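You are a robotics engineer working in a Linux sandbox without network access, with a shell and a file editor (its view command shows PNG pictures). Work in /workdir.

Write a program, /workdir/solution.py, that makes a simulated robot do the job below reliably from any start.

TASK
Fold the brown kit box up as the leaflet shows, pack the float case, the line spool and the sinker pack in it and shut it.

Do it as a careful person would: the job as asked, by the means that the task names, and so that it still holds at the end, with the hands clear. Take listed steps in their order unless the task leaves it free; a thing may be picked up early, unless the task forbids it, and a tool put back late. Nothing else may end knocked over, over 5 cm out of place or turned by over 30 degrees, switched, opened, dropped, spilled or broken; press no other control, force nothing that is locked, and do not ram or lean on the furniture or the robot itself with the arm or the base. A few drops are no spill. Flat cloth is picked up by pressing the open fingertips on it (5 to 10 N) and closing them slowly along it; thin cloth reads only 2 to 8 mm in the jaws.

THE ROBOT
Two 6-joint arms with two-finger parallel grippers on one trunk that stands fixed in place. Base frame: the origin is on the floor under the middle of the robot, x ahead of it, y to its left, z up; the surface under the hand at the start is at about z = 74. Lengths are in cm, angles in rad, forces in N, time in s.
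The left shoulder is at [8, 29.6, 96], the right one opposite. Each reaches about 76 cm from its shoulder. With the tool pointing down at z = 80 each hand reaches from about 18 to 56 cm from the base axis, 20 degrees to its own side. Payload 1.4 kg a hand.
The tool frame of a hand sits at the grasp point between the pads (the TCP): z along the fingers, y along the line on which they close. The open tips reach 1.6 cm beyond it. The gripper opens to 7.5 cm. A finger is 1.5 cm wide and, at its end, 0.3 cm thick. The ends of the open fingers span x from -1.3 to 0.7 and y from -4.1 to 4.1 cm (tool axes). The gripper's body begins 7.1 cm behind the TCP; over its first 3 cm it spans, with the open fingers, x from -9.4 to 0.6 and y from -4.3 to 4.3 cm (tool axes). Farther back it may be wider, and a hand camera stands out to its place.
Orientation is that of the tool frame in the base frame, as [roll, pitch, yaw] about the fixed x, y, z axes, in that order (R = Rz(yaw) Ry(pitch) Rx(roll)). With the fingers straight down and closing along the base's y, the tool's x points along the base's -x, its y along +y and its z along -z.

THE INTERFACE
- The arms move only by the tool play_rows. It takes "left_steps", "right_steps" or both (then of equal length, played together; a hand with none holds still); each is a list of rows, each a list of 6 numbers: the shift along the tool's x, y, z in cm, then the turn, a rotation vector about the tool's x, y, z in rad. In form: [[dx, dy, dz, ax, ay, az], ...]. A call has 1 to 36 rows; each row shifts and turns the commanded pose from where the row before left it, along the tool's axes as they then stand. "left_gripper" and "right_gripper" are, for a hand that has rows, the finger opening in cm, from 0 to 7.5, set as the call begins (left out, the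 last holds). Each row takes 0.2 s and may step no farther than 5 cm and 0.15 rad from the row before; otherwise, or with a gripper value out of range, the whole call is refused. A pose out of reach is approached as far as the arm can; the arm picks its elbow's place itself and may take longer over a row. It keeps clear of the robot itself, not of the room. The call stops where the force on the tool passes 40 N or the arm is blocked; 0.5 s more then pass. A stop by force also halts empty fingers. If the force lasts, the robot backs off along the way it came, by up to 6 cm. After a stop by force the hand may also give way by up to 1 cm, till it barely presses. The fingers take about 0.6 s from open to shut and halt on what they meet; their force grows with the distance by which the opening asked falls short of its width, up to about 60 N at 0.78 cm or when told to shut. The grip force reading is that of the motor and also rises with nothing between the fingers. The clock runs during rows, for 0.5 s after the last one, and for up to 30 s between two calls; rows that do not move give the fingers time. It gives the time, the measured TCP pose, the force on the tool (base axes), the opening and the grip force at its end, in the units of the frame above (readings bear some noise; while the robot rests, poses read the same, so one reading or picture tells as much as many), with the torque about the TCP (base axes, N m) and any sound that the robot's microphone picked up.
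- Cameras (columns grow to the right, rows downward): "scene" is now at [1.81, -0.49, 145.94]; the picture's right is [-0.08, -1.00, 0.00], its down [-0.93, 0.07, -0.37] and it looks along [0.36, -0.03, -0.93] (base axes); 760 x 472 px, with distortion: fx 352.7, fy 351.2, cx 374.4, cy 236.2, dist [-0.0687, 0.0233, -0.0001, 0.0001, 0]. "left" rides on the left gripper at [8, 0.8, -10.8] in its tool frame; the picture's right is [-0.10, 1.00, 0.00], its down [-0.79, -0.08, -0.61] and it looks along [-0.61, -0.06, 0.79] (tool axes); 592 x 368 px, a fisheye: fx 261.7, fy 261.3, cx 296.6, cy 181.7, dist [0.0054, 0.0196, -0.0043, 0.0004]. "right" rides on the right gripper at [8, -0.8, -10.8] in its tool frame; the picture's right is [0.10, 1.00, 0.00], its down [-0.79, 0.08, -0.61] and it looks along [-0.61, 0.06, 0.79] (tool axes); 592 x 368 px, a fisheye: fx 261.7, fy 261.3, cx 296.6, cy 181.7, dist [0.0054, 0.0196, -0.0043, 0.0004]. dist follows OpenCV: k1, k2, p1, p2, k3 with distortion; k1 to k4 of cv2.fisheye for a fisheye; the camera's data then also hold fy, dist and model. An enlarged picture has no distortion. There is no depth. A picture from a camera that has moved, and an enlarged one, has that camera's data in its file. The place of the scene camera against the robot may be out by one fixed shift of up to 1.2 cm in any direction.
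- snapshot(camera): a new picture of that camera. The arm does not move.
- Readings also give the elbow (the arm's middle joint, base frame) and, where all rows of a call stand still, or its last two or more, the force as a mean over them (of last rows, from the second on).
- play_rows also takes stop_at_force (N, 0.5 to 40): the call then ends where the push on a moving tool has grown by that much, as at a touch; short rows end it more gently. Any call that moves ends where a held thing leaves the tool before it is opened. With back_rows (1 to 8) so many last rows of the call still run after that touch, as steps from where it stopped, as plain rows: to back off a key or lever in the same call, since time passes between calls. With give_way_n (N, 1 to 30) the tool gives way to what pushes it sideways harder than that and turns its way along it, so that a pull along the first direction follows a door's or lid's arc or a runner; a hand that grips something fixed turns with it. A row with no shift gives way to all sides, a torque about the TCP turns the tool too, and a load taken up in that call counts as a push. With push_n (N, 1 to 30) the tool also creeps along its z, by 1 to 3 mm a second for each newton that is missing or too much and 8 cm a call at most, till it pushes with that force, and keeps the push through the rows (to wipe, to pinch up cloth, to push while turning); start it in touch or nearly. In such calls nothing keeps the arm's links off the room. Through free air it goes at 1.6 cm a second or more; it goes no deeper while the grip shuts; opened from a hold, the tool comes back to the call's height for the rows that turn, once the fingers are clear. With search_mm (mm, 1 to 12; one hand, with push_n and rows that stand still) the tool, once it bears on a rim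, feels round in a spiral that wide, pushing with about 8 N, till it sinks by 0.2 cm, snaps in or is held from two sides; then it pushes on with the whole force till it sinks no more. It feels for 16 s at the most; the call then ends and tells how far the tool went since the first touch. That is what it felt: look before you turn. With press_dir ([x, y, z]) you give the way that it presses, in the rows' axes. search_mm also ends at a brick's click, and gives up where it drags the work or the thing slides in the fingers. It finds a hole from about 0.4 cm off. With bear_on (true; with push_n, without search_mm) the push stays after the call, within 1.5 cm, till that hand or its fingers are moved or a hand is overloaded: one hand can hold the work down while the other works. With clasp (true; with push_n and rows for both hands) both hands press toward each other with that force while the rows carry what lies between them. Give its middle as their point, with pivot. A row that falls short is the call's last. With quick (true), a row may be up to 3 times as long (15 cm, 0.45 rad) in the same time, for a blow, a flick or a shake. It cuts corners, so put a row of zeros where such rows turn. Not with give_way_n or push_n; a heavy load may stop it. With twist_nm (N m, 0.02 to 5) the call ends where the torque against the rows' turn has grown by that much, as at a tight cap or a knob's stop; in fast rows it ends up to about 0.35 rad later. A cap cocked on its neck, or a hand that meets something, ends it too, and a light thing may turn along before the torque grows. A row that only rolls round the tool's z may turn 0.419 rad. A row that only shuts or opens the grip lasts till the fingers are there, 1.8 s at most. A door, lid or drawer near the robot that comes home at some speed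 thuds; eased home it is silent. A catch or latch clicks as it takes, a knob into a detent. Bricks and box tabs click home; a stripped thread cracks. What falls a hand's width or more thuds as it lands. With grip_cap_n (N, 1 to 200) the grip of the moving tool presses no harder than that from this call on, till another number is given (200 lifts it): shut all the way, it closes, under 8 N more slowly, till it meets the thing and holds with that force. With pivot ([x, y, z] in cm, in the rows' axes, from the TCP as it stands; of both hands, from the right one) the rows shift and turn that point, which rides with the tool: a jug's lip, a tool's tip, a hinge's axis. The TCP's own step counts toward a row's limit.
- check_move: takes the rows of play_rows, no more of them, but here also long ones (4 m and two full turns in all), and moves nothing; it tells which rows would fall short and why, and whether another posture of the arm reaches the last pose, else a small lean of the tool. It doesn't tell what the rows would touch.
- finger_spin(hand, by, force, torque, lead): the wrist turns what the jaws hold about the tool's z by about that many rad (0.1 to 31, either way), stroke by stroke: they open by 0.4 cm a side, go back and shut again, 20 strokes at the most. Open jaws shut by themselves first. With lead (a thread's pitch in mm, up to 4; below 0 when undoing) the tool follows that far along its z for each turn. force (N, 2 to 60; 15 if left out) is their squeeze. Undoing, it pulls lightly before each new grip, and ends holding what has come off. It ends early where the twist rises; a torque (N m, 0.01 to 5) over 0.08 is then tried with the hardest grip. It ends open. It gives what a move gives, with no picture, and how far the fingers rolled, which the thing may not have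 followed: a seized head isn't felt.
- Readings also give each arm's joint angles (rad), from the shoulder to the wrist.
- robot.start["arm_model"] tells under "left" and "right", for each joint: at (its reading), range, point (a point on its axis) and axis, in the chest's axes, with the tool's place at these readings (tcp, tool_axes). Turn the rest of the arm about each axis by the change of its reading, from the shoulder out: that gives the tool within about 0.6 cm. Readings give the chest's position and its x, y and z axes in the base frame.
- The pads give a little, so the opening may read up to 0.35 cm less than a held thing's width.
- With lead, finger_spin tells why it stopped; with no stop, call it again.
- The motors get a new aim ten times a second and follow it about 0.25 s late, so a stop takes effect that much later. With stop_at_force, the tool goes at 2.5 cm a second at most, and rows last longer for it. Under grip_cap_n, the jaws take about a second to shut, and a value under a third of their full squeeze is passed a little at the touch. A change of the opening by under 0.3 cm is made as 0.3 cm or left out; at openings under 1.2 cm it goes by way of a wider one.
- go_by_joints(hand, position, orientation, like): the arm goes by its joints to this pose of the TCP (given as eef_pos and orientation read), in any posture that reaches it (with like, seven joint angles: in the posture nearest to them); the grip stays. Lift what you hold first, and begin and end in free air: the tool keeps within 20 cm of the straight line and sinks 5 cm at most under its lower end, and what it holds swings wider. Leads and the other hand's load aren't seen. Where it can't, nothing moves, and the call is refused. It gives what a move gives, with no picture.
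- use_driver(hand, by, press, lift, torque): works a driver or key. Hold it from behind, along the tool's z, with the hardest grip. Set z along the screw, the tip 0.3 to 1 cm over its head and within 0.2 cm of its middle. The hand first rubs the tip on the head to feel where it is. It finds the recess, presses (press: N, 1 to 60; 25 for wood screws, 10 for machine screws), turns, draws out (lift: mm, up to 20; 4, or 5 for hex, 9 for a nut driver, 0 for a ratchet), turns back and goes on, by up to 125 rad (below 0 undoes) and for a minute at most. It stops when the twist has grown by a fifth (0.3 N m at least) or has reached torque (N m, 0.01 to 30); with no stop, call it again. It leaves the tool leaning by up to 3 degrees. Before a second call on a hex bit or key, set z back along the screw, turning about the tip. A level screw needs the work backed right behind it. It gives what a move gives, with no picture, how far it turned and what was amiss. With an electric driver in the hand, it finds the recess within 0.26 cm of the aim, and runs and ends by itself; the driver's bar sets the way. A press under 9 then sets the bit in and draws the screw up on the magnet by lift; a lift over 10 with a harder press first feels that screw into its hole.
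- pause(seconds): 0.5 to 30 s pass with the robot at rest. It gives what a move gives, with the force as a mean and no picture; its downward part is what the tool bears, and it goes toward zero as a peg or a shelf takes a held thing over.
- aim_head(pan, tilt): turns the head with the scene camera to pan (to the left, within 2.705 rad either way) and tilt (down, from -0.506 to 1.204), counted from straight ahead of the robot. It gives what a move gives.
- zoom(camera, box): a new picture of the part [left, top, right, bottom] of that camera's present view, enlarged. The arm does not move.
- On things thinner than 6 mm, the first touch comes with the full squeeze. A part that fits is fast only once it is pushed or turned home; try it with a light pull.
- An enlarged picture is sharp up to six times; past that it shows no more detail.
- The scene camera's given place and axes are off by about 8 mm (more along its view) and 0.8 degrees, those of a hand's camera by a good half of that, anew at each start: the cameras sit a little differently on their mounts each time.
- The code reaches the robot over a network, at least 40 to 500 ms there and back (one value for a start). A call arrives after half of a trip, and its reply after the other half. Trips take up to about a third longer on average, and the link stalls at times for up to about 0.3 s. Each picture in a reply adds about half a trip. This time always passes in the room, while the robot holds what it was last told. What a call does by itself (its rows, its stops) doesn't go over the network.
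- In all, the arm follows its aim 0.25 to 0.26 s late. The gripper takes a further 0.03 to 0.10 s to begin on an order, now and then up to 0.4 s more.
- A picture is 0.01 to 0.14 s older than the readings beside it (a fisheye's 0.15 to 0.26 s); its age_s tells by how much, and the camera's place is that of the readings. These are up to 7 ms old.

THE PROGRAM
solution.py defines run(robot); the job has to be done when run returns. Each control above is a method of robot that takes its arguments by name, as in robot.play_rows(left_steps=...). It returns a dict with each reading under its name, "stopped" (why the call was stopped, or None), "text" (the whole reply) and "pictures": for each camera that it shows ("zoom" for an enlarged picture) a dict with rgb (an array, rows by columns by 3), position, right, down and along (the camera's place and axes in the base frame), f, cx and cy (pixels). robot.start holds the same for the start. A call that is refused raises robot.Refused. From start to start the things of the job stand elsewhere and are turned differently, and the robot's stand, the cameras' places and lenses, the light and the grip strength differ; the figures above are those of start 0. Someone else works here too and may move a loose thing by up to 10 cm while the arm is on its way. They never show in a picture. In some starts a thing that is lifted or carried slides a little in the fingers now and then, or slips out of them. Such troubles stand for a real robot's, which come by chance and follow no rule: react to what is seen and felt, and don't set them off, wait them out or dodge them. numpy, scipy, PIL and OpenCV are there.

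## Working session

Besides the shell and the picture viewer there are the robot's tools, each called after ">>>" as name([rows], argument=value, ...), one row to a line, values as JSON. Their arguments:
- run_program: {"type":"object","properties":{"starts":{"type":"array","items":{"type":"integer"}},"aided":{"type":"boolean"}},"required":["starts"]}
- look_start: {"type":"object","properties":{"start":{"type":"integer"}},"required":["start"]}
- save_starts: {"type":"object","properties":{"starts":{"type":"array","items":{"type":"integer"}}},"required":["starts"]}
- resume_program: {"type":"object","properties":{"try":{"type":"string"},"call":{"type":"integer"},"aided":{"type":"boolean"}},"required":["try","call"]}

Start 0 reads:
clock: 0.0
left_eef_pos: [31.75, 23.9, 98.52]
left_orientation: [-3.127, 0.023, -3.14]
left_ft_force: [0.3, -0.6, -0.1]
left_moment: [-0.01, 0.01, -0.02]
left_gripper_width: 7.51
left_finger_force: 0.0
left_joint angles: [0.195, 0.112, 0.0, 1.684, 1.321, 1.562, 0.195]
left_elbow: [10.91, 29.01, 122.2]
right_eef_pos: [26.8, -3.22, 95.28]
right_orientation: [-3.128, -0.014, -3.138]
right_ft_force: [-0.6, 0.3, 0.8]
right_moment: [-0.05, -0.02, 0.04]
right_gripper_width: 7.51
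right_finger_force: 0.1
right_joint angles: [0.815, 0.389, 0.0, 1.468, 1.304, 1.569, 0.812]
right_elbow: [14.29, -21.21, 120.42]
chest position: [-0.01, 0.0, 95.98]
chest axes: [[1.0, 0.0004, 0.0], [-0.0004, 1.0, 0.0], [0.0, 0.0, 1.0]]
head pan, tilt: [-0.077, 1.197]
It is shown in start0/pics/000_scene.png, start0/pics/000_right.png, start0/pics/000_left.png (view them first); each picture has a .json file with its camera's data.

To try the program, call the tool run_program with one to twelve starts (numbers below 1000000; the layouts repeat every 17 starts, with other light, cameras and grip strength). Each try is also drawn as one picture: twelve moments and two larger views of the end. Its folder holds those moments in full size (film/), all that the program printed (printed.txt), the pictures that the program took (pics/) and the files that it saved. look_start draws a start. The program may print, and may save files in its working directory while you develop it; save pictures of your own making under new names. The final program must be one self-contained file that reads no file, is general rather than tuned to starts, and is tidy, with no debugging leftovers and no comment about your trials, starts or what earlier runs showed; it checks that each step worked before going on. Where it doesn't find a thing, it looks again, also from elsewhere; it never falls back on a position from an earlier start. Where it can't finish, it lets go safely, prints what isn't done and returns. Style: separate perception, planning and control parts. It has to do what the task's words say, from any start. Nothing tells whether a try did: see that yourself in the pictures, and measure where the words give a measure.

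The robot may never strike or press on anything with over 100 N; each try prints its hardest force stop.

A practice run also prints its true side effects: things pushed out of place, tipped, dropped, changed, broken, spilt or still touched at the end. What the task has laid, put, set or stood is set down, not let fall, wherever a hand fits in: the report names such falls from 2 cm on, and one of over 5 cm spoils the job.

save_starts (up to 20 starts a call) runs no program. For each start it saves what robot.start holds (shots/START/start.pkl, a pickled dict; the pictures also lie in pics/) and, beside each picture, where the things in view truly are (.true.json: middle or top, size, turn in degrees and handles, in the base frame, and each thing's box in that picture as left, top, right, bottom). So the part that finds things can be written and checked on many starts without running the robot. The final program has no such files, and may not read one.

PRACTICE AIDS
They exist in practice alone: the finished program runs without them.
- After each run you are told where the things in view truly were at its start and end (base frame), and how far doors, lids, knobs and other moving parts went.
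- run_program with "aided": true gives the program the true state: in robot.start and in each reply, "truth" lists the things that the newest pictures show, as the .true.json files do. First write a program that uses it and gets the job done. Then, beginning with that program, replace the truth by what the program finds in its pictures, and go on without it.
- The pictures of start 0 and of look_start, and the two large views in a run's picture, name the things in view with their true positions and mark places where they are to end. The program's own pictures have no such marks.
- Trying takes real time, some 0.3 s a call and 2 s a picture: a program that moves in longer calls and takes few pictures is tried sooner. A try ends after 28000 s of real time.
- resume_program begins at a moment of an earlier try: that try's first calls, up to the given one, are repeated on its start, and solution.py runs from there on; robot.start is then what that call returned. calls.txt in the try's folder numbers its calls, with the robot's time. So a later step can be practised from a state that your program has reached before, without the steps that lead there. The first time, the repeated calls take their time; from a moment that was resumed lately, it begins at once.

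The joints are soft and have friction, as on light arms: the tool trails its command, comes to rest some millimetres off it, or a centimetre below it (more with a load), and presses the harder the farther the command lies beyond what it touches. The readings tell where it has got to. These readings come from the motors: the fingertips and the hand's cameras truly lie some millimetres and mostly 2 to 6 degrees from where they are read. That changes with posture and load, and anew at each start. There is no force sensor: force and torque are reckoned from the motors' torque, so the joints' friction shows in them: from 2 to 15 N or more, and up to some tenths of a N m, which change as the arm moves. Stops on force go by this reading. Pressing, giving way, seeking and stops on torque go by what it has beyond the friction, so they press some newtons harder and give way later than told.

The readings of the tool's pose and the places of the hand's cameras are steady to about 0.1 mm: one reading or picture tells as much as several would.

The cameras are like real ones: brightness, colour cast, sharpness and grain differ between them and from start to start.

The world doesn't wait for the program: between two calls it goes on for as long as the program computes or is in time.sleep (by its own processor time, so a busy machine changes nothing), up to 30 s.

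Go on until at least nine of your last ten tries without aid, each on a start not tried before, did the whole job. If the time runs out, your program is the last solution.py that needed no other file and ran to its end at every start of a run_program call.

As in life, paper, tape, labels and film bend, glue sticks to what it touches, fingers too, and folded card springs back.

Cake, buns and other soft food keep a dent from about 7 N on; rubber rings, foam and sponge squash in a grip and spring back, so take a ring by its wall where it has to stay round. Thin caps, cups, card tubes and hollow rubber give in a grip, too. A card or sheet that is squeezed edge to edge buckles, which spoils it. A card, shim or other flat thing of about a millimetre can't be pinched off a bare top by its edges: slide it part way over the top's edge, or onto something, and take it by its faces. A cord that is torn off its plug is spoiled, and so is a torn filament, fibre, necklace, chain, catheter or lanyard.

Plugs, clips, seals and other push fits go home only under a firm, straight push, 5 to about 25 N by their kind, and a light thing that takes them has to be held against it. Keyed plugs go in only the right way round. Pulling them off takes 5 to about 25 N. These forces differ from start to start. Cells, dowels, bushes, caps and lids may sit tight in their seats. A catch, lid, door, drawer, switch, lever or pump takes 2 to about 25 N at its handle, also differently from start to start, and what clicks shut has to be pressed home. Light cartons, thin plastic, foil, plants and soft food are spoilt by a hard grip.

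```bash
cd /workdir; ls -laR . | head -50; nproc; free -g; python3 -V; python3 -c "import cv2, scipy, numpy; print(cv2.__version__, scipy.__version__, numpy.__version__)"; pip list 2>/dev/null
```

```text
.:
total 16
drwxr-xr-x  4 agent agent 4096 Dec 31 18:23 .
drwxr-xr-x 22 root  root  4096 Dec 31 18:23 ..
drwxr-xr-x  2 agent agent 4096 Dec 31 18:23 pics
drwxr-xr-x  3 agent agent 4096 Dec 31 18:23 start0

./pics:
total 8
drwxr-xr-x 2 agent agent 4096 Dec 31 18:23 .
drwxr-xr-x 4 agent agent 4096 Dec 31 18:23 ..

./start0:
total 12
drwxr-xr-x 3 agent agent 4096 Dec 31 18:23 .
drwxr-xr-x 4 agent agent 4096 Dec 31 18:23 ..
drwxr-xr-x 2 agent agent 4096 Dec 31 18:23 pics

./start0/pics:
total 1088
drwxr-xr-x 2 agent agent   4096 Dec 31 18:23 .
drwxr-xr-x 3 agent agent   4096 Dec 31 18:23 ..
-rw-r--r-- 1 agent agent    271 Jan  1  1970 000_left.json
-rw-r--r-- 1 agent agent 315420 Jan  1  1970 000_left.png
-rw-r--r-- 1 agent agent    269 Jan  1  1970 000_right.json
-rw-r--r-- 1 agent agent 282619 Jan  1  1970 000_right.png
-rw-r--r-- 1 agent agent    274 Jan  1  1970 000_scene.json
-rw-r--r-- 1 agent agent 489565 Jan  1  1970 000_scene.png
2
               total        used        free      shared  buff/cache   available
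Mem:               3           0           3           0           0           3
Swap:              0           0           0
Python 3.13.15
4.12.0 1.16.1 2.3.5
```

View /workdir/start0/pics/000_scene.png

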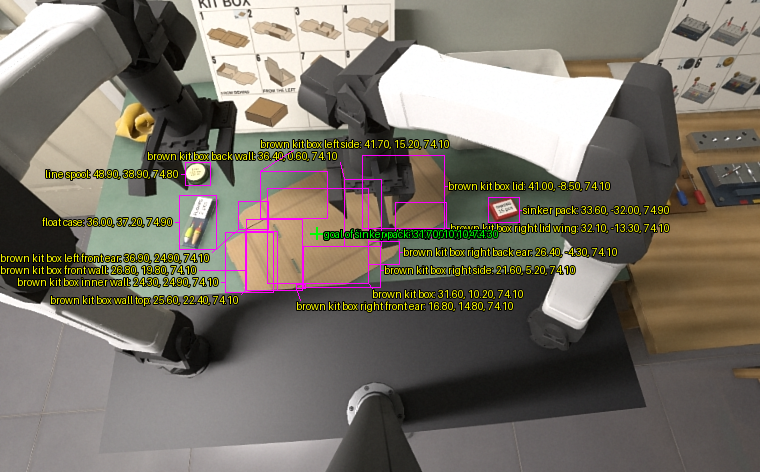

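View /workdir/start0/pics/000_right.png

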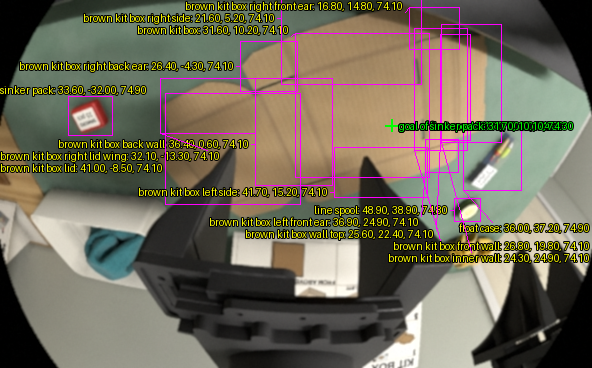

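View /workdir/start0/pics/000_left.png

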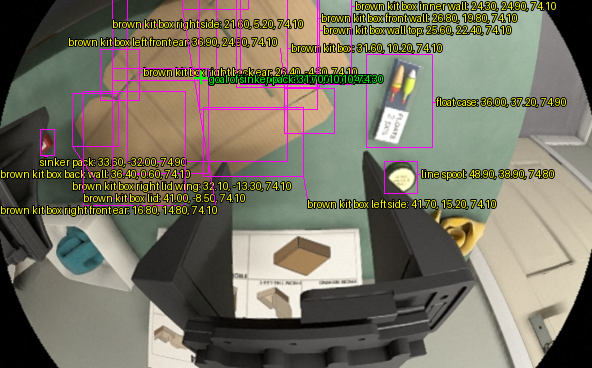

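>>> save_starts(starts=[0,1,2,3,4,5,6,7,8,9,10,11,12,13,14,15,16])

```text
shots/0: start.pkl, pics/000_scene.true.json, pics/000_right.true.json, pics/000_left.true.json
shots/1: start.pkl, pics/000_scene.true.json, pics/000_right.true.json, pics/000_left.true.json
shots/2: start.pkl, pics/000_scene.true.json, pics/000_right.true.json, pics/000_left.true.json
shots/3: start.pkl, pics/000_scene.true.json, pics/000_right.true.json, pics/000_left.true.json
shots/4: start.pkl, pics/000_scene.true.json, pics/000_right.true.json, pics/000_left.true.json
shots/5: start.pkl, pics/000_scene.true.json, pics/000_right.true.json, pics/000_left.true.json
shots/6: start.pkl, pics/000_scene.true.json, pics/000_right.true.json, pics/000_left.true.json
shots/7: start.pkl, pics/000_scene.true.json, pics/000_right.true.json, pics/000_left.true.json
shots/8: start.pkl, pics/000_scene.true.json, pics/000_right.true.json, pics/000_left.true.json
shots/9: start.pkl, pics/000_scene.true.json, pics/000_right.true.json, pics/000_left.true.json
shots/10: start.pkl, pics/000_scene.true.json, pics/000_right.true.json, pics/000_left.true.json
shots/11: start.pkl, pics/000_scene.true.json, pics/000_right.true.json, pics/000_left.true.json
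shots/12: start.pkl, pics/000_scene.true.json, pics/000_right.true.json, pics/000_left.true.json
shots/13: start.pkl, pics/000_scene.true.json, pics/000_right.true.json, pics/000_left.true.json
shots/14: start.pkl, pics/000_scene.true.json, pics/000_right.true.json, pics/000_left.true.json
shots/15: start.pkl, pics/000_scene.true.json, pics/000_right.true.json, pics/000_left.true.json
shots/16: start.pkl, pics/000_scene.true.json, pics/000_right.true.json, pics/000_left.true.json
```

```bash
cd /workdir; cat start0/pics/*.json; ls -R shots | head -30
```

```text
{"position": [23.5, 24.85, 109.16], "right": [0.0963, 0.9952, -0.0118], "down": [0.7737, -0.0674, 0.63], "along": [0.6262, -0.0698, -0.7765], "f": 261.7, "cx": 296.6, "cy": 181.7, "fy": 261.3, "dist": [0.0054, 0.0196, -0.0043, 0.0004], "model": "fisheye", "age_s": 0.191}{"position": [19.01, -3.9, 106.26], "right": [-0.1013, 0.9948, -0.0121], "down": [0.7952, 0.0883, 0.5998], "along": [0.5979, 0.0512, -0.8], "f": 261.7, "cx": 296.6, "cy": 181.7, "fy": 261.3, "dist": [0.0054, 0.0196, -0.0043, 0.0004], "model": "fisheye", "age_s": 0.198}{"position": [1.81, -0.49, 145.94], "right": [-0.0755, -0.9971, 0.0], "down": [-0.9283, 0.0703, -0.3651], "along": [0.3641, -0.0276, -0.931], "f": 352.7, "cx": 374.4, "cy": 236.2, "fy": 351.2, "dist": [-0.0687, 0.0233, -0.0001, 0.0001, 0], "model": "radial", "age_s": 0.034}shots:
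0
1
10
11
12
13
14
15
16
2
3
4
5
6
7
8
9

shots/0:
pics
start.pkl

shots/0/pics:
000_left.json
000_left.png
000_left.true.json
000_right.json
000_right.png
000_right.true.json
```

```bash
cd /workdir; cat shots/0/pics/000_scene.true.json; echo; python3 -c "
import pickle
s=pickle.load(open('shots/0/start.pkl','rb'))
for k,v in s.items():
    if k=='pictures':
        for c,p in v.items(): print(c,{a:(b if a!='rgb' else b.shape) for a,b in p.items()})
    else: print(k,':',v)
"
```

```text
{"time_s": 0.0, "things": [{"name": "brown kit box", "centre": [31.6, 10.2, 74.1], "size": [17.3, 16.3, 0.3], "yaw": -153.0, "tilt": 0, "foot_top_z": [74.0, 74.3], "box": [267, 188, 368, 283]}, {"name": "float case", "centre": [36.0, 37.2, 74.9], "size": [12.5, 4.2, 1.8], "yaw": -15.0, "tilt": 0, "foot_top_z": [74.0, 75.8], "box": [179, 195, 216, 249]}, {"name": "brown kit box inside", "top": [31.7, 10.1, 74.3], "size": [14.6, 12.6], "yaw": -153.0}, {"name": "line spool", "centre": [48.9, 38.9, 74.8], "size": [5.4, 5.4, 1.7], "yaw": -88.0, "tilt": 0, "foot_top_z": [74.0, 75.7], "box": [185, 162, 210, 185]}, {"name": "sinker pack", "centre": [33.6, -32.0, 74.9], "size": [5.8, 4.4, 1.8], "yaw": -76.0, "tilt": 0, "foot_top_z": [74.0, 75.8], "box": [488, 197, 519, 222]}, {"name": "brown kit box right back ear", "centre": [26.4, -4.3, 74.1], "handles": [[27.8, -6.1, 74.1]], "moves": "turns", "axis": [-0.89, -0.45, 0.0], "pivot": [25.1, -1.8, 74.1], "now": 0.0, "shut_open": [90.0, 0.0], "box": [368, 241, 399, 264]}, {"name": "brown kit box right side", "centre": [21.6, 5.2, 74.1], "moves": "turns", "axis": [-0.45, 0.89, 0.0], "pivot": [23.9, 6.4, 74.1], "now": -0.0, "shut_open": [90.0, 0.0], "box": [303, 246, 380, 287]}, {"name": "brown kit box back wall", "centre": [36.4, 0.6, 74.1], "moves":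 "turns", "axis": [-0.89, -0.45, 0.0], "pivot": [35.3, 2.9, 74.1], "now": -0.0, "shut_open": [90.0, 0.0], "box": [344, 179, 381, 246]}, {"name": "brown kit box right lid wing", "centre": [32.1, -13.3, 74.1], "handles": [[31.2, -15.1, 74.1]], "moves": "turns", "axis": [-0.45, 0.89, 0.0], "pivot": [33.7, -12.2, 74.1], "now": 0.0, "shut_open": [90.0, 0.0], "box": [395, 202, 446, 237]}, {"name": "brown kit box left front ear", "centre": [36.9, 24.9, 74.1], "handles": [[34.9, 26.4, 74.1]], "moves": "turns", "axis": [0.89, 0.45, 0.0], "pivot": [38.2, 22.3, 74.1], "now": -0.0, "shut_open": [90.0, 0.0], "box": [238, 201, 268, 229]}, {"name": "brown kit box wall top", "centre": [25.6, 22.4, 74.1], "moves": "turns", "axis": [0.89, 0.45, 0.0], "pivot": [25.7, 22.1, 74.1], "now": -0.0, "shut_open": [90.0, 0.0], "box": [245, 231, 277, 290]}, {"name": "brown kit box front wall", "centre": [26.8, 19.8, 74.1], "moves": "turns", "axis": [0.89, 0.45, 0.0], "pivot": [28.0, 17.5, 74.1], "now": -0.0, "shut_open": [90.0, 0.0], "box": [246, 219, 302, 290]}, {"name": "brown kit box inner wall", "centre": [24.3, 24.9, 74.1], "handles": [[23.5, 26.5, 74.1]], "moves": "turns", "axis": [0.89, 0.45, 0.0], "pivot": [25.4, 22.7, 74.1], "now": -0.0, "shut_open": [90.0, 0.0], "box": [225, 232, 273, 292]}, {"name": "brown kit box lid", "centre": [41.0, -8.5, 74.1], "moves": "turns", "axis": [-0.89, -0.45, 0.0], "pivot": [37.6, -1.6, 74.1], "now": 0.0, "shut_open": [90.0, 0.0], "box": [362, 155, 444, 228]}, {"name": "brown kit box left side", "centre": [41.7, 15.2, 74.1], "moves": "turns", "axis": [0.45, -0.89, 0.0], "pivot": [39.4, 14.1, 74.1], "now": 0.0, "shut_open": [90.0, 0.0], "box": [260, 171, 327, 218]}, {"name": "brown kit box right front ear", "centre": [16.8, 14.8, 74.1], "handles": [[16.2, 17.0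, 74.1]], "moves": "turns", "axis": [0.89, 0.45, 0.0], "pivot": [18.1, 12.2, 74.1], "now": -0.0, "shut_open": [90.0, 0.0], "box": [296, 284, 305, 288]}]}
stopped : None
text : clock: 0.0
left_eef_pos: [31.75, 23.9, 98.52]
left_orientation: [-3.127, 0.023, -3.14]
left_ft_force: [0.3, -0.6, -0.1]
left_moment: [-0.01, 0.01, -0.02]
left_gripper_width: 7.51
left_finger_force: 0.0
left_joint angles: [0.195, 0.112, 0.0, 1.684, 1.321, 1.562, 0.195]
left_elbow: [10.91, 29.01, 122.2]
right_eef_pos: [26.8, -3.22, 95.28]
right_orientation: [-3.128, -0.014, -3.138]
right_ft_force: [-0.6, 0.3, 0.8]
right_moment: [-0.05, -0.02, 0.04]
right_gripper_width: 7.51
right_finger_force: 0.1
right_joint angles: [0.815, 0.389, 0.0, 1.468, 1.304, 1.569, 0.812]
right_elbow: [14.29, -21.21, 120.42]
chest position: [-0.01, 0.0, 95.98]
chest axes: [[1.0, 0.0004, 0.0], [-0.0004, 1.0, 0.0], [0.0, 0.0, 1.0]]
head pan, tilt: [-0.077, 1.197]
clock : 0.0
left_eef_pos : [31.75, 23.9, 98.52]
left_orientation : [-3.127, 0.023, -3.14]
left_ft_force : [0.3, -0.6, -0.1]
left_moment : [-0.01, 0.01, -0.02]
left_gripper_width : 7.51
left_finger_force : 0.0
left_joint angles : [0.195, 0.112, 0.0, 1.684, 1.321, 1.562, 0.195]
left_elbow : [10.91, 29.01, 122.2]
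right_eef_pos : [26.8, -3.22, 95.28]
right_orientation : [-3.128, -0.014, -3.138]
right_ft_force : [-0.6, 0.3, 0.8]
right_moment : [-0.05, -0.02, 0.04]
right_gripper_width : 7.51
right_finger_force : 0.1
right_joint angles : [0.815, 0.389, 0.0, 1.468, 1.304, 1.569, 0.812]
right_elbow : [14.29, -21.21, 120.42]
chest position : [-0.01, 0.0, 95.98]
chest axes : [[1.0, 0.0004, 0.0], [-0.0004, 1.0, 0.0], [0.0, 0.0, 1.0]]
head pan, tilt : [-0.077, 1.197]
scene {'position': array([  1.81,  -0.49, 145.94]), 'right': array([-0.0755, -0.9971,  0.    ]), 'down': array([-0.9283,  0.0703, -0.3651]), 'along': array([ 0.3641, -0.0276, -0.931 ]), 'f': 352.7, 'cx': 374.4, 'cy': 236.2, 'fy': 351.2, 'dist': array([-0.0687,  0.0233, -0.0001,  0.0001,  0.    ]), 'model': 'radial', 'age_s': 0.034, 'rgb': (472, 760, 3)}
right {'position': array([ 19.01,  -3.9 , 106.26]), 'right': array([-0.1013,  0.9948, -0.0121]), 'down': array([0.7952, 0.0883, 0.5998]), 'along': array([ 0.5979,  0.0512, -0.8   ]), 'f': 261.7, 'cx': 296.6, 'cy': 181.7, 'fy': 261.3, 'dist': array([ 0.0054,  0.0196, -0.0043,  0.0004]), 'model': 'fisheye', 'age_s': 0.198, 'rgb': (368, 592, 3)}
left {'position': array([ 23.5 ,  24.85, 109.16]), 'right': array([ 0.0963,  0.9952, -0.0118]), 'down': array([ 0.7737, -0.0674,  0.63  ]), 'along': array([ 0.6262, -0.0698, -0.7765]), 'f': 261.7, 'cx': 296.6, 'cy': 181.7, 'fy': 261.3, 'dist': array([ 0.0054,  0.0196, -0.0043,  0.0004]), 'model': 'fisheye', 'age_s': 0.191, 'rgb': (368, 592, 3)}
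arm_model : {'left': {'at': [0.19495, 0.1124, 0.0, 1.68337, 1.32156, 1.5619, 0.19548], 'range': [[-2.58309, 3.01942], [-1.53589, 2.05949], [0.0, 0.0], [0.03491, 3.05433], [-1.53589, 1.53589], [0.03491, 3.10669], [-2.05949, 2.05949]], 'point': [[6.0, 30.0, -4.09], [7.96, 29.61, 0.0], [7.96, 29.61, 0.0], [10.87, 29.04, 26.23], [35.61, 24.15, 26.62], [39.66, 23.35, 19.31], [35.86, 24.07, 15.69]], 'axis': [[0.0, 0.0, -1.0], [0.1937, 0.9811, 0.0], [0.0, 0.0, 0.0], [0.1937, 0.9811, 0.0], [0.1937, 0.9811, 0.0], [0.9808, -0.1936, 0.0243], [-0.0221, 0.0135, 0.9997]], 'slides': [False, False, False, False, False, False, False], 'tcp': [31.75, 23.89, 2.5], 'tool_axes': [[-0.9998, -0.0006, -0.0221], [-0.0003, 0.9999, -0.0135], [0.0221, -0.0135, -0.9997]]}, 'right': {'at': [0.81542, 0.38991, 0.0, 1.46765, 1.30306, 1.56975, 0.8121], 'range': [[-2.58309, 3.01942], [-1.53589, 2.05949], [0.0, 0.0], [0.03491, 3.05433], [-1.53589, 1.53589], [0.03491, 3.10669], [-2.05949, 2.05949]], 'point': [[6.0, -30.0, -4.09], [7.37, -28.54, 0.0], [7.37, -28.54, 0.0], [14.25, -21.24, 24.42], [31.53, -2.89, 23.24], [34.14, -0.12, 15.77], [31.38, -3.05, 12.31]], 'axis': [[0.0, 0.0, 1.0], [-0.728, 0.6856, 0.0], [0.0, 0.0, 0.0], [-0.728, 0.6856, 0.0], [-0.728, 0.6856, 0.0], [-0.6855, -0.7278, 0.0192], [-0.0138, -0.0133, -0.9998]], 'slides': [False, False, False, False, False, False, False], 'tcp': [26.8, -3.23, -0.72], 'tool_axes': [[-0.9999, -0.0031, 0.0139], [-0.0033, 0.9999, -0.0132], [-0.0138, -0.0133, -0.9998]]}}
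```

```bash
cd /workdir; mkdir -p tmp; python3 -c "
from PIL import Image
import pickle
ims=[Image.fromarray(pickle.load(open(f'shots/{i}/start.pkl','rb'))['pictures']['scene']['rgb']) for i in range(17)]
for k in range(3):
    W=Image.new('RGB',(760*2,472*3))
    for j,im in enumerate(ims[k*6:k*6+6]):
        W.paste(im,(760*(j%2),472*(j//2)))
    W.save(f'tmp/m{k}.png')
"
python3 -c "
import json
for i in range(17):
    T={}
    for c in ['scene','left','right']:
        for t in json.load(open(f'shots/{i}/pics/000_{c}.true.json'))['things']: T[t['name']]=t
    print(i)
    for n,t in T.items():
        if 'moves' not in t: print('   ',n,t.get('centre',t.get('top')),t['size'],t['yaw'])
    print('   ',sorted(n[14:] for n,t in T.items() if 'moves' in t))
"
```

```text
0
    brown kit box [31.6, 10.2, 74.1] [17.3, 16.3, 0.3] -153.0
    float case [36.0, 37.2, 74.9] [12.5, 4.2, 1.8] -15.0
    brown kit box inside [31.7, 10.1, 74.3] [14.6, 12.6] -153.0
    line spool [48.9, 38.9, 74.8] [5.4, 5.4, 1.7] -88.0
    sinker pack [33.6, -32.0, 74.9] [5.8, 4.4, 1.8] -76.0
    ['back wall', 'front wall', 'inner wall', 'left front ear', 'left side', 'lid', 'right back ear', 'right front ear', 'right lid wing', 'right side', 'wall top']
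1
    brown kit box [51.3, 1.3, 74.1] [17.3, 16.3, 0.3] 150.0
    float case [47.9, 36.2, 74.9] [12.5, 4.2, 1.8] -22.0
    brown kit box inside [51.3, 1.2, 74.3] [14.6, 12.6] 150.0
    line spool [61.2, 34.4, 74.8] [5.4, 5.4, 1.7] -76.0
    sinker pack [52.6, -32.9, 74.9] [5.8, 4.4, 1.8] -75.0
    yellow core pin [51.0, -70.9, 75.5] [1.3, 9.4, 1.3] -90.0
    blue core pin [51.0, -75.3, 75.5] [1.3, 9.4, 1.3] -90.0
    red core pin [51.0, -79.7, 75.4] [1.3, 9.4, 1.3] -90.0
    pin board [55.7, -75.3, 75.0] [11.4, 22.0, 2.0] -90.0
    ['left back ear', 'left lid wing', 'lid', 'lid flap', 'right lid wing']
2
    brown kit box [39.8, 14.8, 74.1] [17.3, 16.3, 0.3] -165.0
    float case [35.1, 45.5, 74.9] [12.5, 4.2, 1.8] -11.0
    brown kit box inside [39.8, 14.6, 74.3] [14.6, 12.6] -165.0
    line spool [54.0, 44.6, 74.8] [5.4, 5.4, 1.7] -86.0
    sinker pack [39.2, -22.9, 74.9] [5.8, 4.4, 1.8] -73.0
    ['back wall', 'front wall', 'left back ear', 'left lid wing', 'left side', 'lid', 'lid flap', 'right back ear', 'right front ear', 'right lid wing', 'right side']
3
    brown kit box [42.4, -0.3, 74.1] [17.3, 16.3, 0.3] 169.0
    float case [44.1, 27.2, 74.9] [12.5, 4.2, 1.8] 6.0
    brown kit box inside [42.4, -0.4, 74.3] [14.6, 12.6] 169.0
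    line spool [57.7, 24.4, 74.8] [5.4, 5.4, 1.7] -103.0
    sinker pack [47.7, -41.4, 74.9] [5.8, 4.4, 1.8] -96.0
    ['back wall', 'front wall', 'left back ear', 'left lid wing', 'left side', 'lid', 'lid flap', 'right back ear', 'right front ear', 'right lid wing', 'right side']
4
    brown kit box [51.6, 6.1, 74.1] [17.3, 16.3, 0.3] -171.0
    float case [54.2, 30.9, 74.9] [12.5, 4.2, 1.8] -3.0
    brown kit box inside [51.6, 5.9, 74.3] [14.6, 12.6] -171.0
    line spool [65.9, 33.4, 74.8] [5.4, 5.4, 1.7] -83.0
    sinker pack [55.4, -36.6, 74.9] [5.8, 4.4, 1.8] -61.0
    ['back wall', 'front wall', 'inner wall', 'left back ear', 'lid', 'lid flap', 'right back ear', 'right front ear', 'right lid wing', 'right side', 'wall top']
5
    brown kit box [45.3, -7.2, 74.1] [17.3, 16.3, 0.3] 158.0
    float case [43.6, 26.4, 74.9] [12.5, 4.2, 1.8] 9.0
    brown kit box inside [45.3, -7.4, 74.3] [14.6, 12.6] 158.0
    line spool [55.2, 28.2, 74.8] [5.4, 5.4, 1.7] -95.0
    sinker pack [43.3, -42.4, 74.9] [5.8, 4.4, 1.8] -85.0
    ['back wall', 'front wall', 'inner wall', 'left back ear', 'lid', 'lid flap', 'right back ear', 'right front ear', 'right lid wing', 'right side', 'wall top']
6
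    brown kit box [49.7, 7.3, 74.1] [17.3, 16.3, 0.3] 155.0
    float case [46.3, 35.5, 74.9] [12.5, 4.2, 1.8] 3.0
    brown kit box inside [49.7, 7.2, 74.3] [14.6, 12.6] 155.0
    line spool [60.4, 37.1, 74.8] [5.4, 5.4, 1.7] -72.0
    sinker pack [48.4, -32.1, 74.9] [5.8, 4.4, 1.8] -73.0
    ['back wall', 'front wall', 'left back ear', 'left lid wing', 'left side', 'lid', 'lid flap', 'right back ear', 'right front ear', 'right lid wing', 'right side']
7
    brown kit box [44.1, 4.5, 74.1] [17.3, 16.3, 0.3] -166.0
    float case [43.7, 31.5, 74.9] [12.5, 4.2, 1.8] -9.0
    brown kit box inside [44.1, 4.3, 74.3] [14.6, 12.6] -166.0
    line spool [58.1, 31.3, 74.8] [5.4, 5.4, 1.7] -105.0
    sinker pack [47.6, -36.5, 74.9] [5.8, 4.4, 1.8] -89.0
    ['back wall', 'front wall', 'left back ear', 'left side', 'lid', 'lid flap', 'right back ear', 'right front ear', 'right lid wing', 'right side', 'wall top']
8
    brown kit box [51.2, 12.1, 74.1] [17.3, 16.3, 0.3] -168.0
    float case [49.0, 35.9, 74.9] [12.5, 4.2, 1.8] 14.0
    brown kit box inside [51.2, 12.0, 74.3] [14.6, 12.6] -168.0
    line spool [61.7, 38.6, 74.8] [5.4, 5.4, 1.7] -75.0
    sinker pack [51.8, -31.8, 74.9] [5.8, 4.4, 1.8] -78.0
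    ['back wall', 'front wall', 'inner wall', 'left back ear', 'lid', 'lid flap', 'right back ear', 'right front ear', 'right lid wing', 'right side', 'wall top']
9
    brown kit box [32.7, 14.6, 74.1] [17.3, 16.3, 0.3] 162.0
    float case [34.5, 40.1, 74.9] [12.5, 4.2, 1.8] -16.0
    brown kit box inside [32.7, 14.4, 74.3] [14.6, 12.6] 162.0
    line spool [46.9, 42.6, 74.8] [5.4, 5.4, 1.7] -95.0
    sinker pack [35.2, -26.9, 74.9] [5.8, 4.4, 1.8] -73.0
    ['back wall', 'inner wall', 'left back ear', 'left lid wing', 'left side', 'lid', 'lid flap', 'right back ear', 'right front ear', 'right lid wing', 'right side']
10
    brown kit box [47.5, 0.7, 74.1] [17.3, 16.3, 0.3] 175.0
    float case [49.1, 27.5, 74.9] [12.5, 4.2, 1.8] -22.0
    brown kit box inside [47.5, 0.5, 74.3] [14.6, 12.6] 175.0
    line spool [61.5, 27.2, 74.8] [5.4, 5.4, 1.7] -116.0
    sinker pack [50.1, -42.3, 74.9] [5.8, 4.4, 1.8] -63.0
    ['back wall', 'front wall', 'left back ear', 'left lid wing', 'left side', 'lid', 'lid flap', 'right back ear', 'right front ear', 'right lid wing', 'right side']
11
    brown kit box [34.6, 5.1, 74.1] [17.3, 16.3, 0.3] -175.0
    float case [31.6, 30.4, 74.9] [12.5, 4.2, 1.8] 6.0
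    brown kit box inside [34.6, 4.9, 74.3] [14.6, 12.6] -175.0
    line spool [46.6, 30.8, 74.8] [5.4, 5.4, 1.7] -85.0
    sinker pack [34.4, -36.3, 74.9] [5.8, 4.4, 1.8] -75.0
    ['back wall', 'front wall', 'inner wall', 'left back ear', 'left front ear', 'lid', 'right back ear', 'right front ear', 'right lid wing', 'right side', 'wall top']
12
    brown kit box [34.9, -3.6, 74.1] [17.3, 16.3, 0.3] 180.0
    float case [29.1, 26.4, 74.9] [12.5, 4.2, 1.8] -36.0
    brown kit box inside [34.9, -3.8, 74.3] [14.6, 12.6] 180.0
    line spool [47.8, 24.2, 74.8] [5.4, 5.4, 1.7] -56.0
    sinker pack [33.8, -42.4, 74.9] [5.8, 4.4, 1.8] -78.0
    ['back wall', 'front wall', 'inner wall', 'left front ear', 'left side', 'lid', 'right back ear', 'right front ear', 'right lid wing', 'right side', 'wall top']
13
    brown kit box [45.9, 1.1, 74.1] [17.3, 16.3, 0.3] 159.0
    float case [41.4, 36.8, 74.9] [12.5, 4.2, 1.8] -12.0
    brown kit box inside [45.8, 0.9, 74.3] [14.6, 12.6] 159.0
    line spool [54.8, 35.1, 74.8] [5.4, 5.4, 1.7] -105.0
    sinker pack [47.2, -31.4, 74.9] [5.8, 4.4, 1.8] -85.0
    yellow core pin [46.0, -70.9, 75.5] [1.3, 9.4, 1.3] -90.0
    ['front wall', 'inner wall', 'left lid wing', 'lid', 'lid flap', 'right back ear', 'right front ear', 'right lid wing', 'right side', 'wall top']
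14
    brown kit box [37.2, 13.1, 74.1] [17.3, 16.3, 0.3] 149.0
    float case [28.5, 46.6, 74.9] [12.5, 4.2, 1.8] -23.0
    brown kit box inside [37.2, 13.0, 74.3] [14.6, 12.6] 149.0
    line spool [48.3, 46.6, 74.8] [5.4, 5.4, 1.7] -92.0
    sinker pack [35.5, -22.8, 74.9] [5.8, 4.4, 1.8] -106.0
    ['back wall', 'left back ear', 'left lid wing', 'left side', 'lid', 'lid flap', 'right back ear', 'right front ear', 'right lid wing', 'right side', 'wall top']
15
    brown kit box [45.2, -8.1, 74.1] [17.3, 16.3, 0.3] -11.0
    float case [40.7, 35.2, 74.9] [12.5, 4.2, 1.8] -9.0
    brown kit box inside [45.3, -8.0, 74.3] [14.6, 12.6] -11.0
    line spool [57.0, 37.2, 74.8] [5.4, 5.4, 1.7] -108.0
    sinker pack [45.0, -32.9, 74.9] [5.8, 4.4, 1.8] -81.0
    ['back wall', 'front wall', 'inner wall', 'left back ear', 'left front ear', 'left lid wing', 'left side', 'lid', 'lid flap', 'right side', 'wall top']
16
    brown kit box [45.5, 18.1, 74.1] [17.3, 16.3, 0.3] -150.0
    float case [43.2, 42.5, 74.9] [12.5, 4.2, 1.8] 2.0
    brown kit box inside [45.6, 17.9, 74.3] [14.6, 12.6] -150.0
    line spool [58.7, 41.5, 74.8] [5.4, 5.4, 1.7] -101.0
    sinker pack [42.7, -27.9, 74.9] [5.8, 4.4, 1.8] -82.0
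    ['back wall', 'front wall', 'inner wall', 'left front ear', 'left side', 'lid', 'right back ear', 'right front ear', 'right lid wing', 'right side', 'wall top']
```

View /workdir/tmp/m0.png

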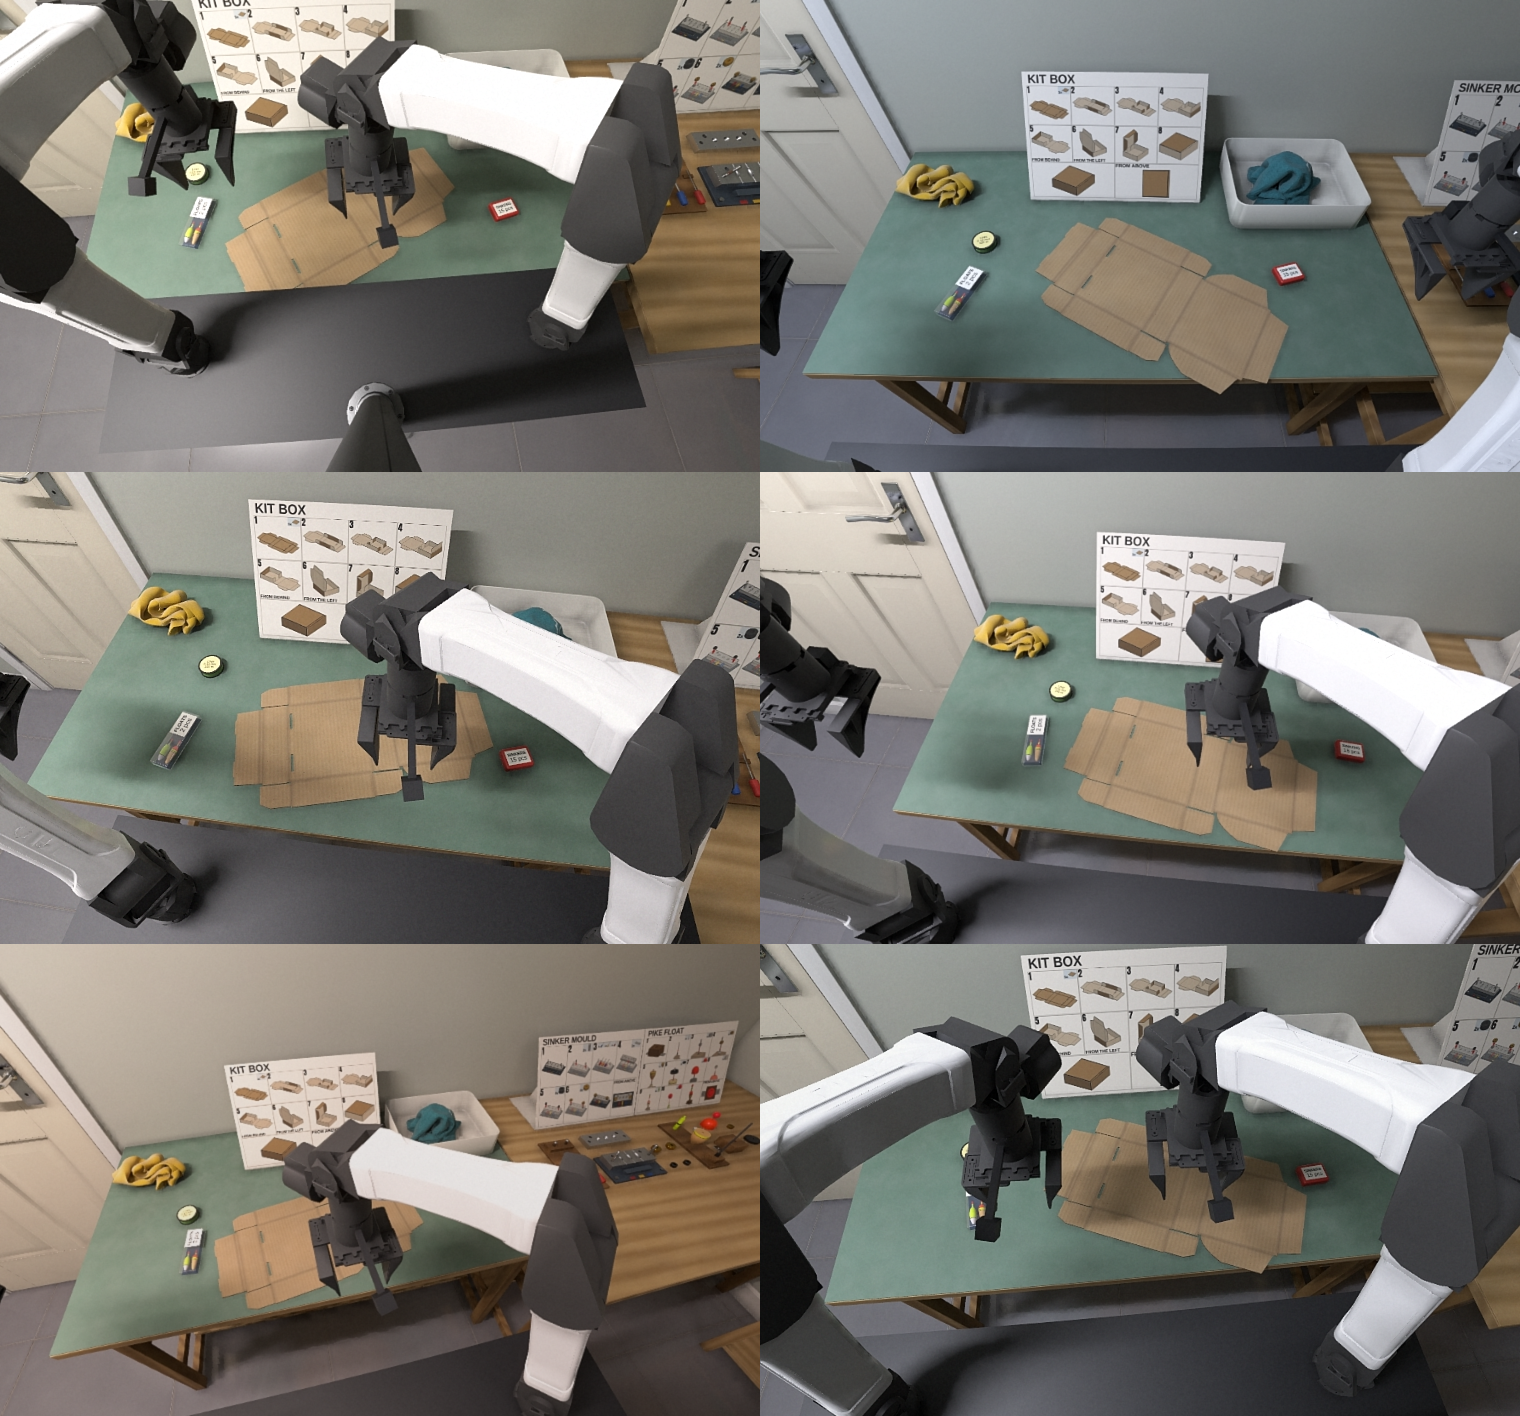

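View /workdir/tmp/m1.png

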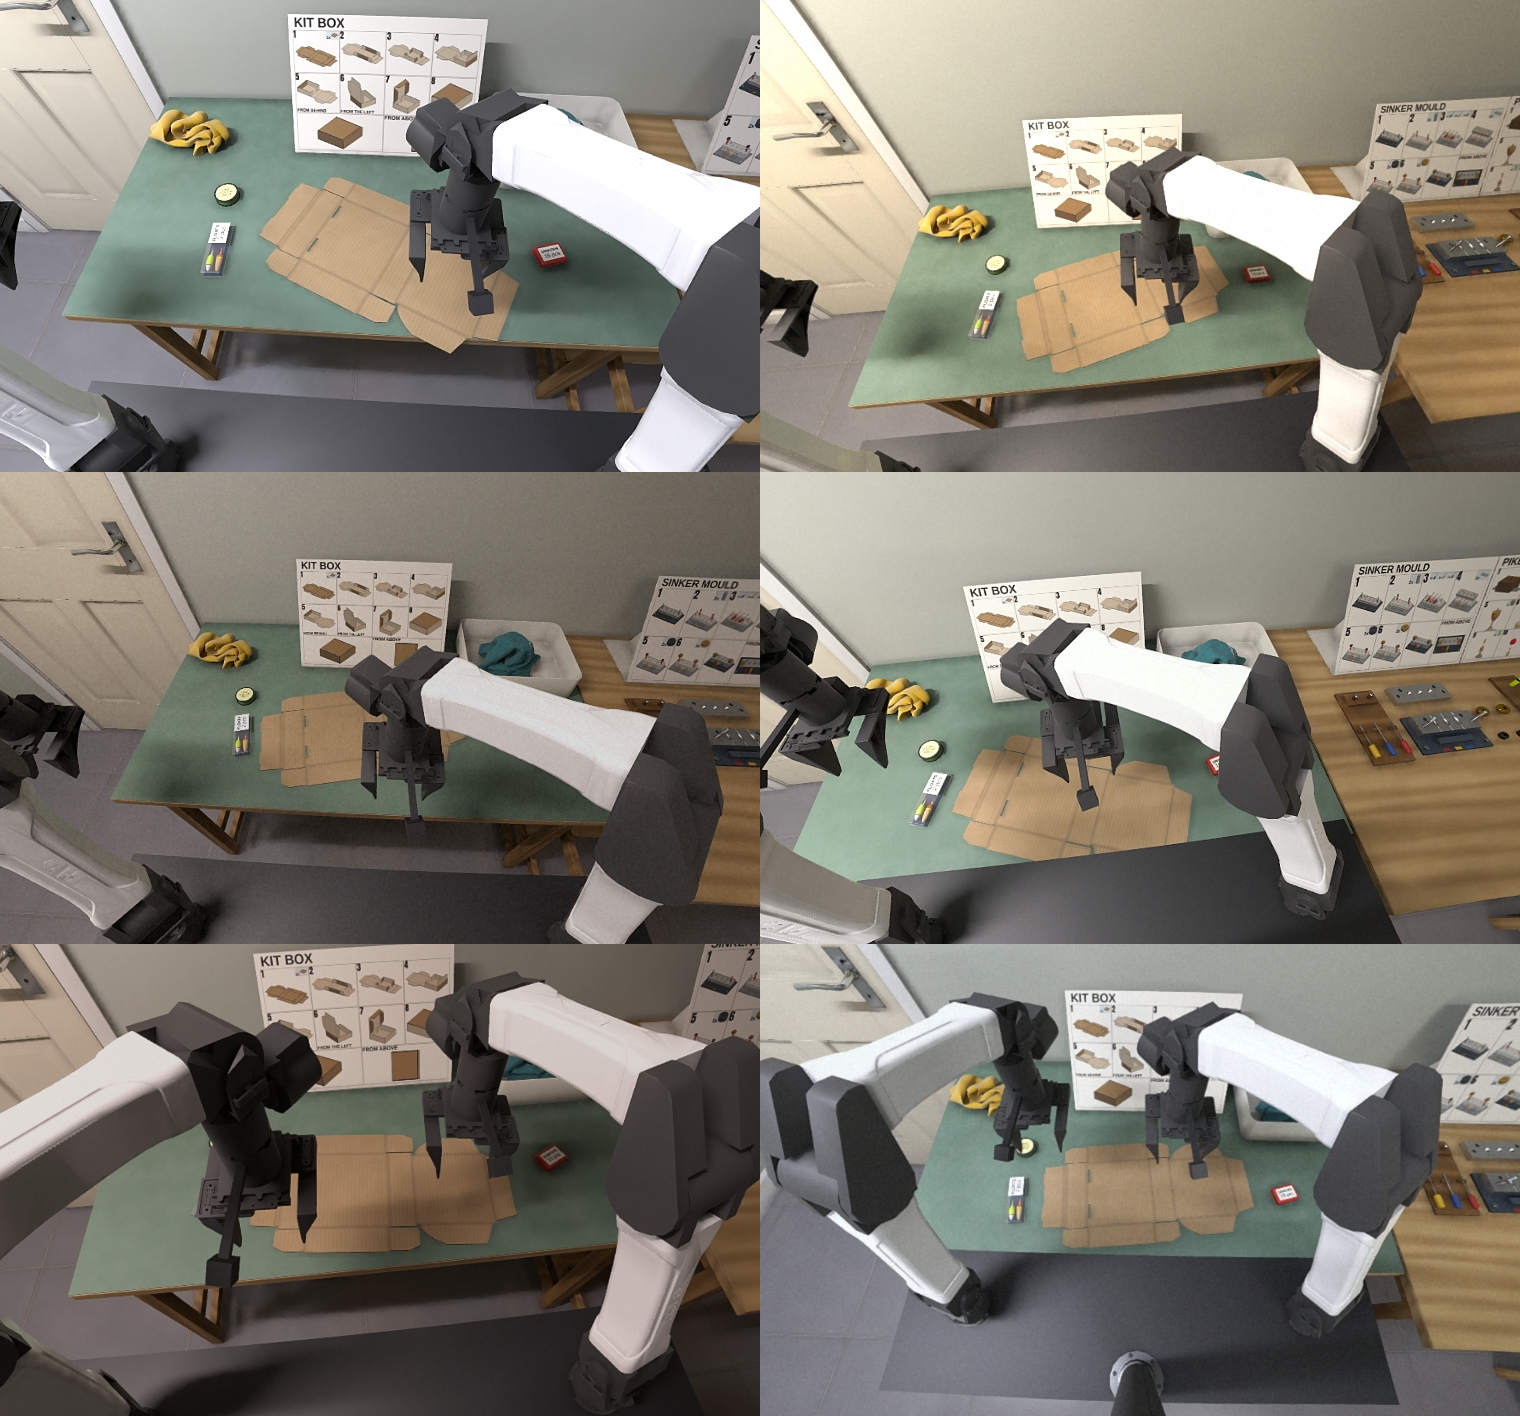

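View /workdir/tmp/m2.png

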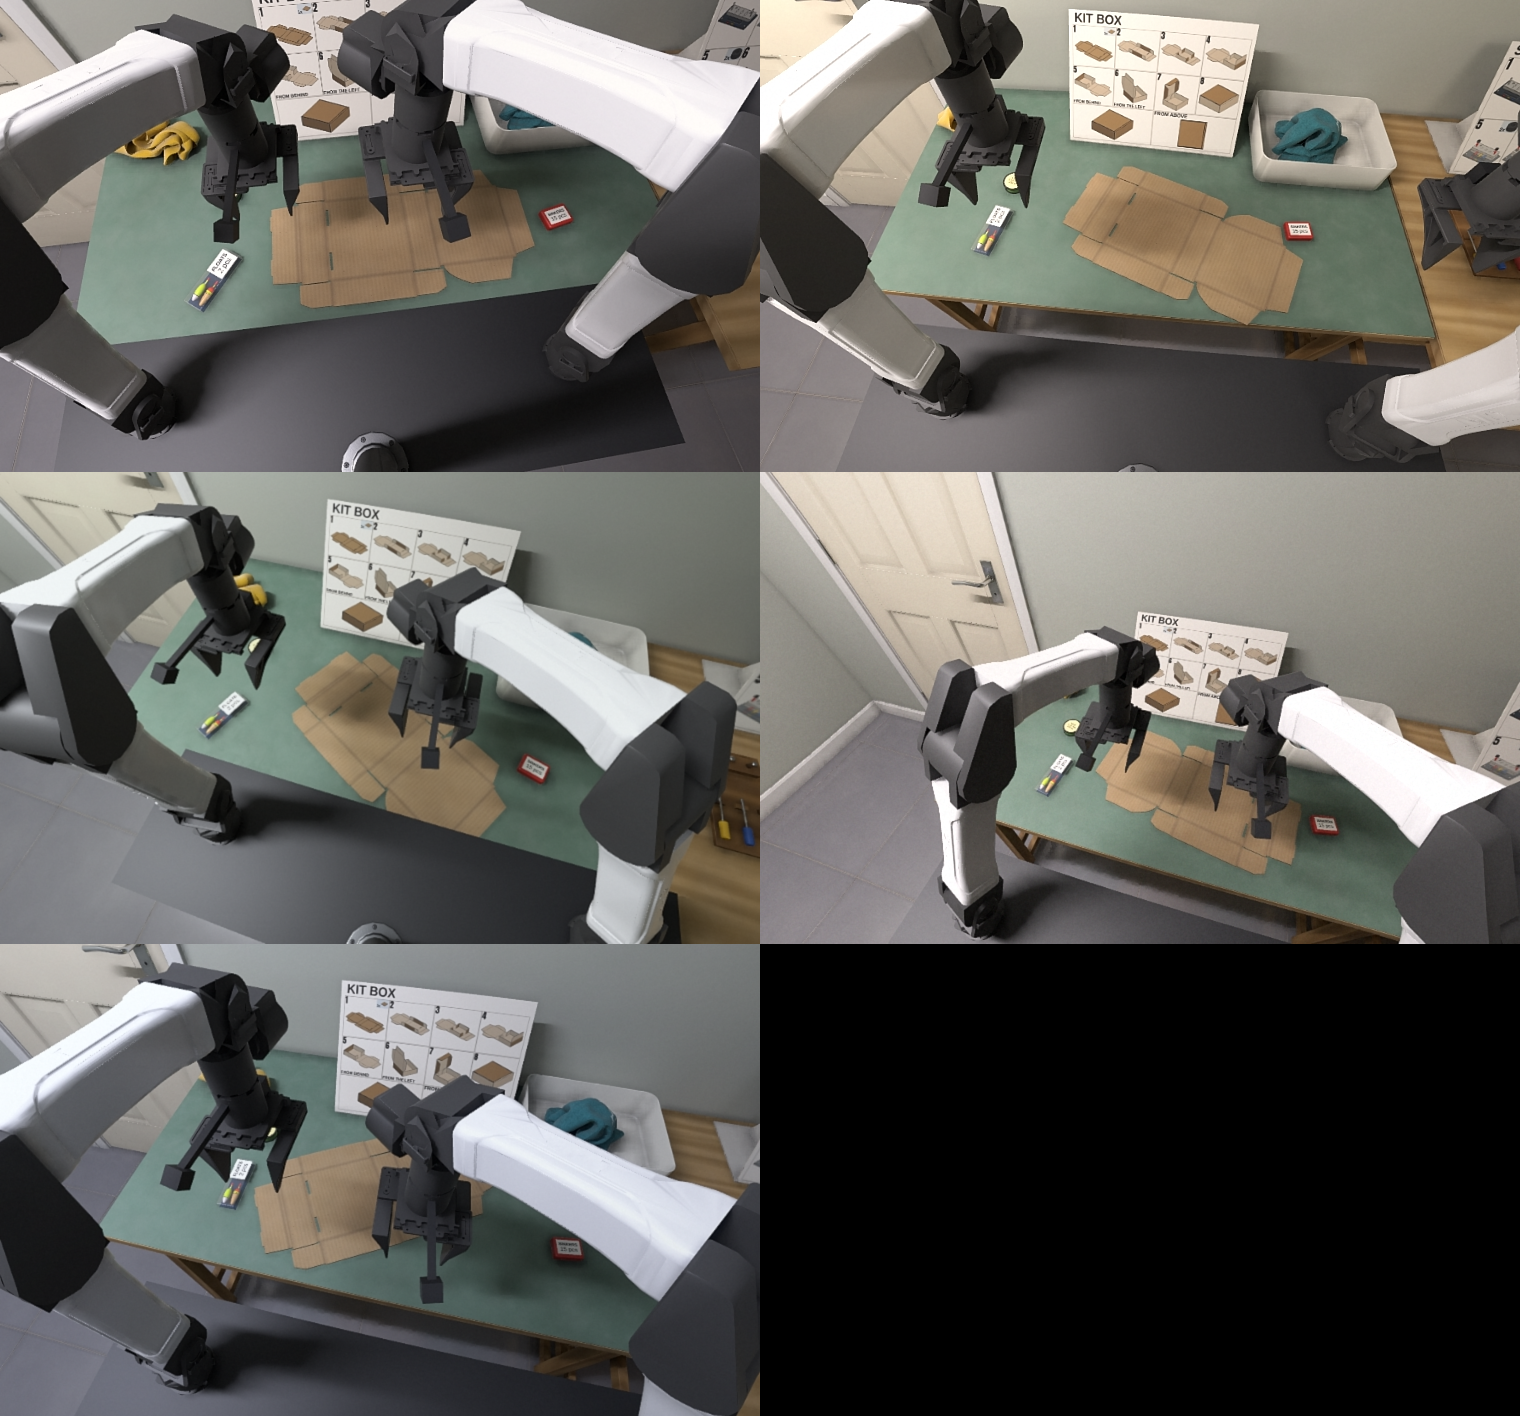

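```bash
cd /workdir; cat > solution.py <<'EOF'
def run(robot):
    print([a for a in dir(robot) if not a.startswith('_')])
    for box in ([255,65,455,210],[265,84,360,144],[355,84,450,144],[265,122,360,182],[355,122,450,182],[265,150,450,210],[270,205,540,400],[270,205,420,340],[390,260,540,400],[170,225,250,325],[500,250,560,295]):
        r=robot.zoom(camera='scene',box=box)
        print(r['text'])
        print({k:(v if k!='rgb' else v.shape) for k,v in r['pictures']['zoom'].items()})
    print(robot.start.get('truth'))
    print(r.get('truth'))
EOF
```

```text
(no output)
```

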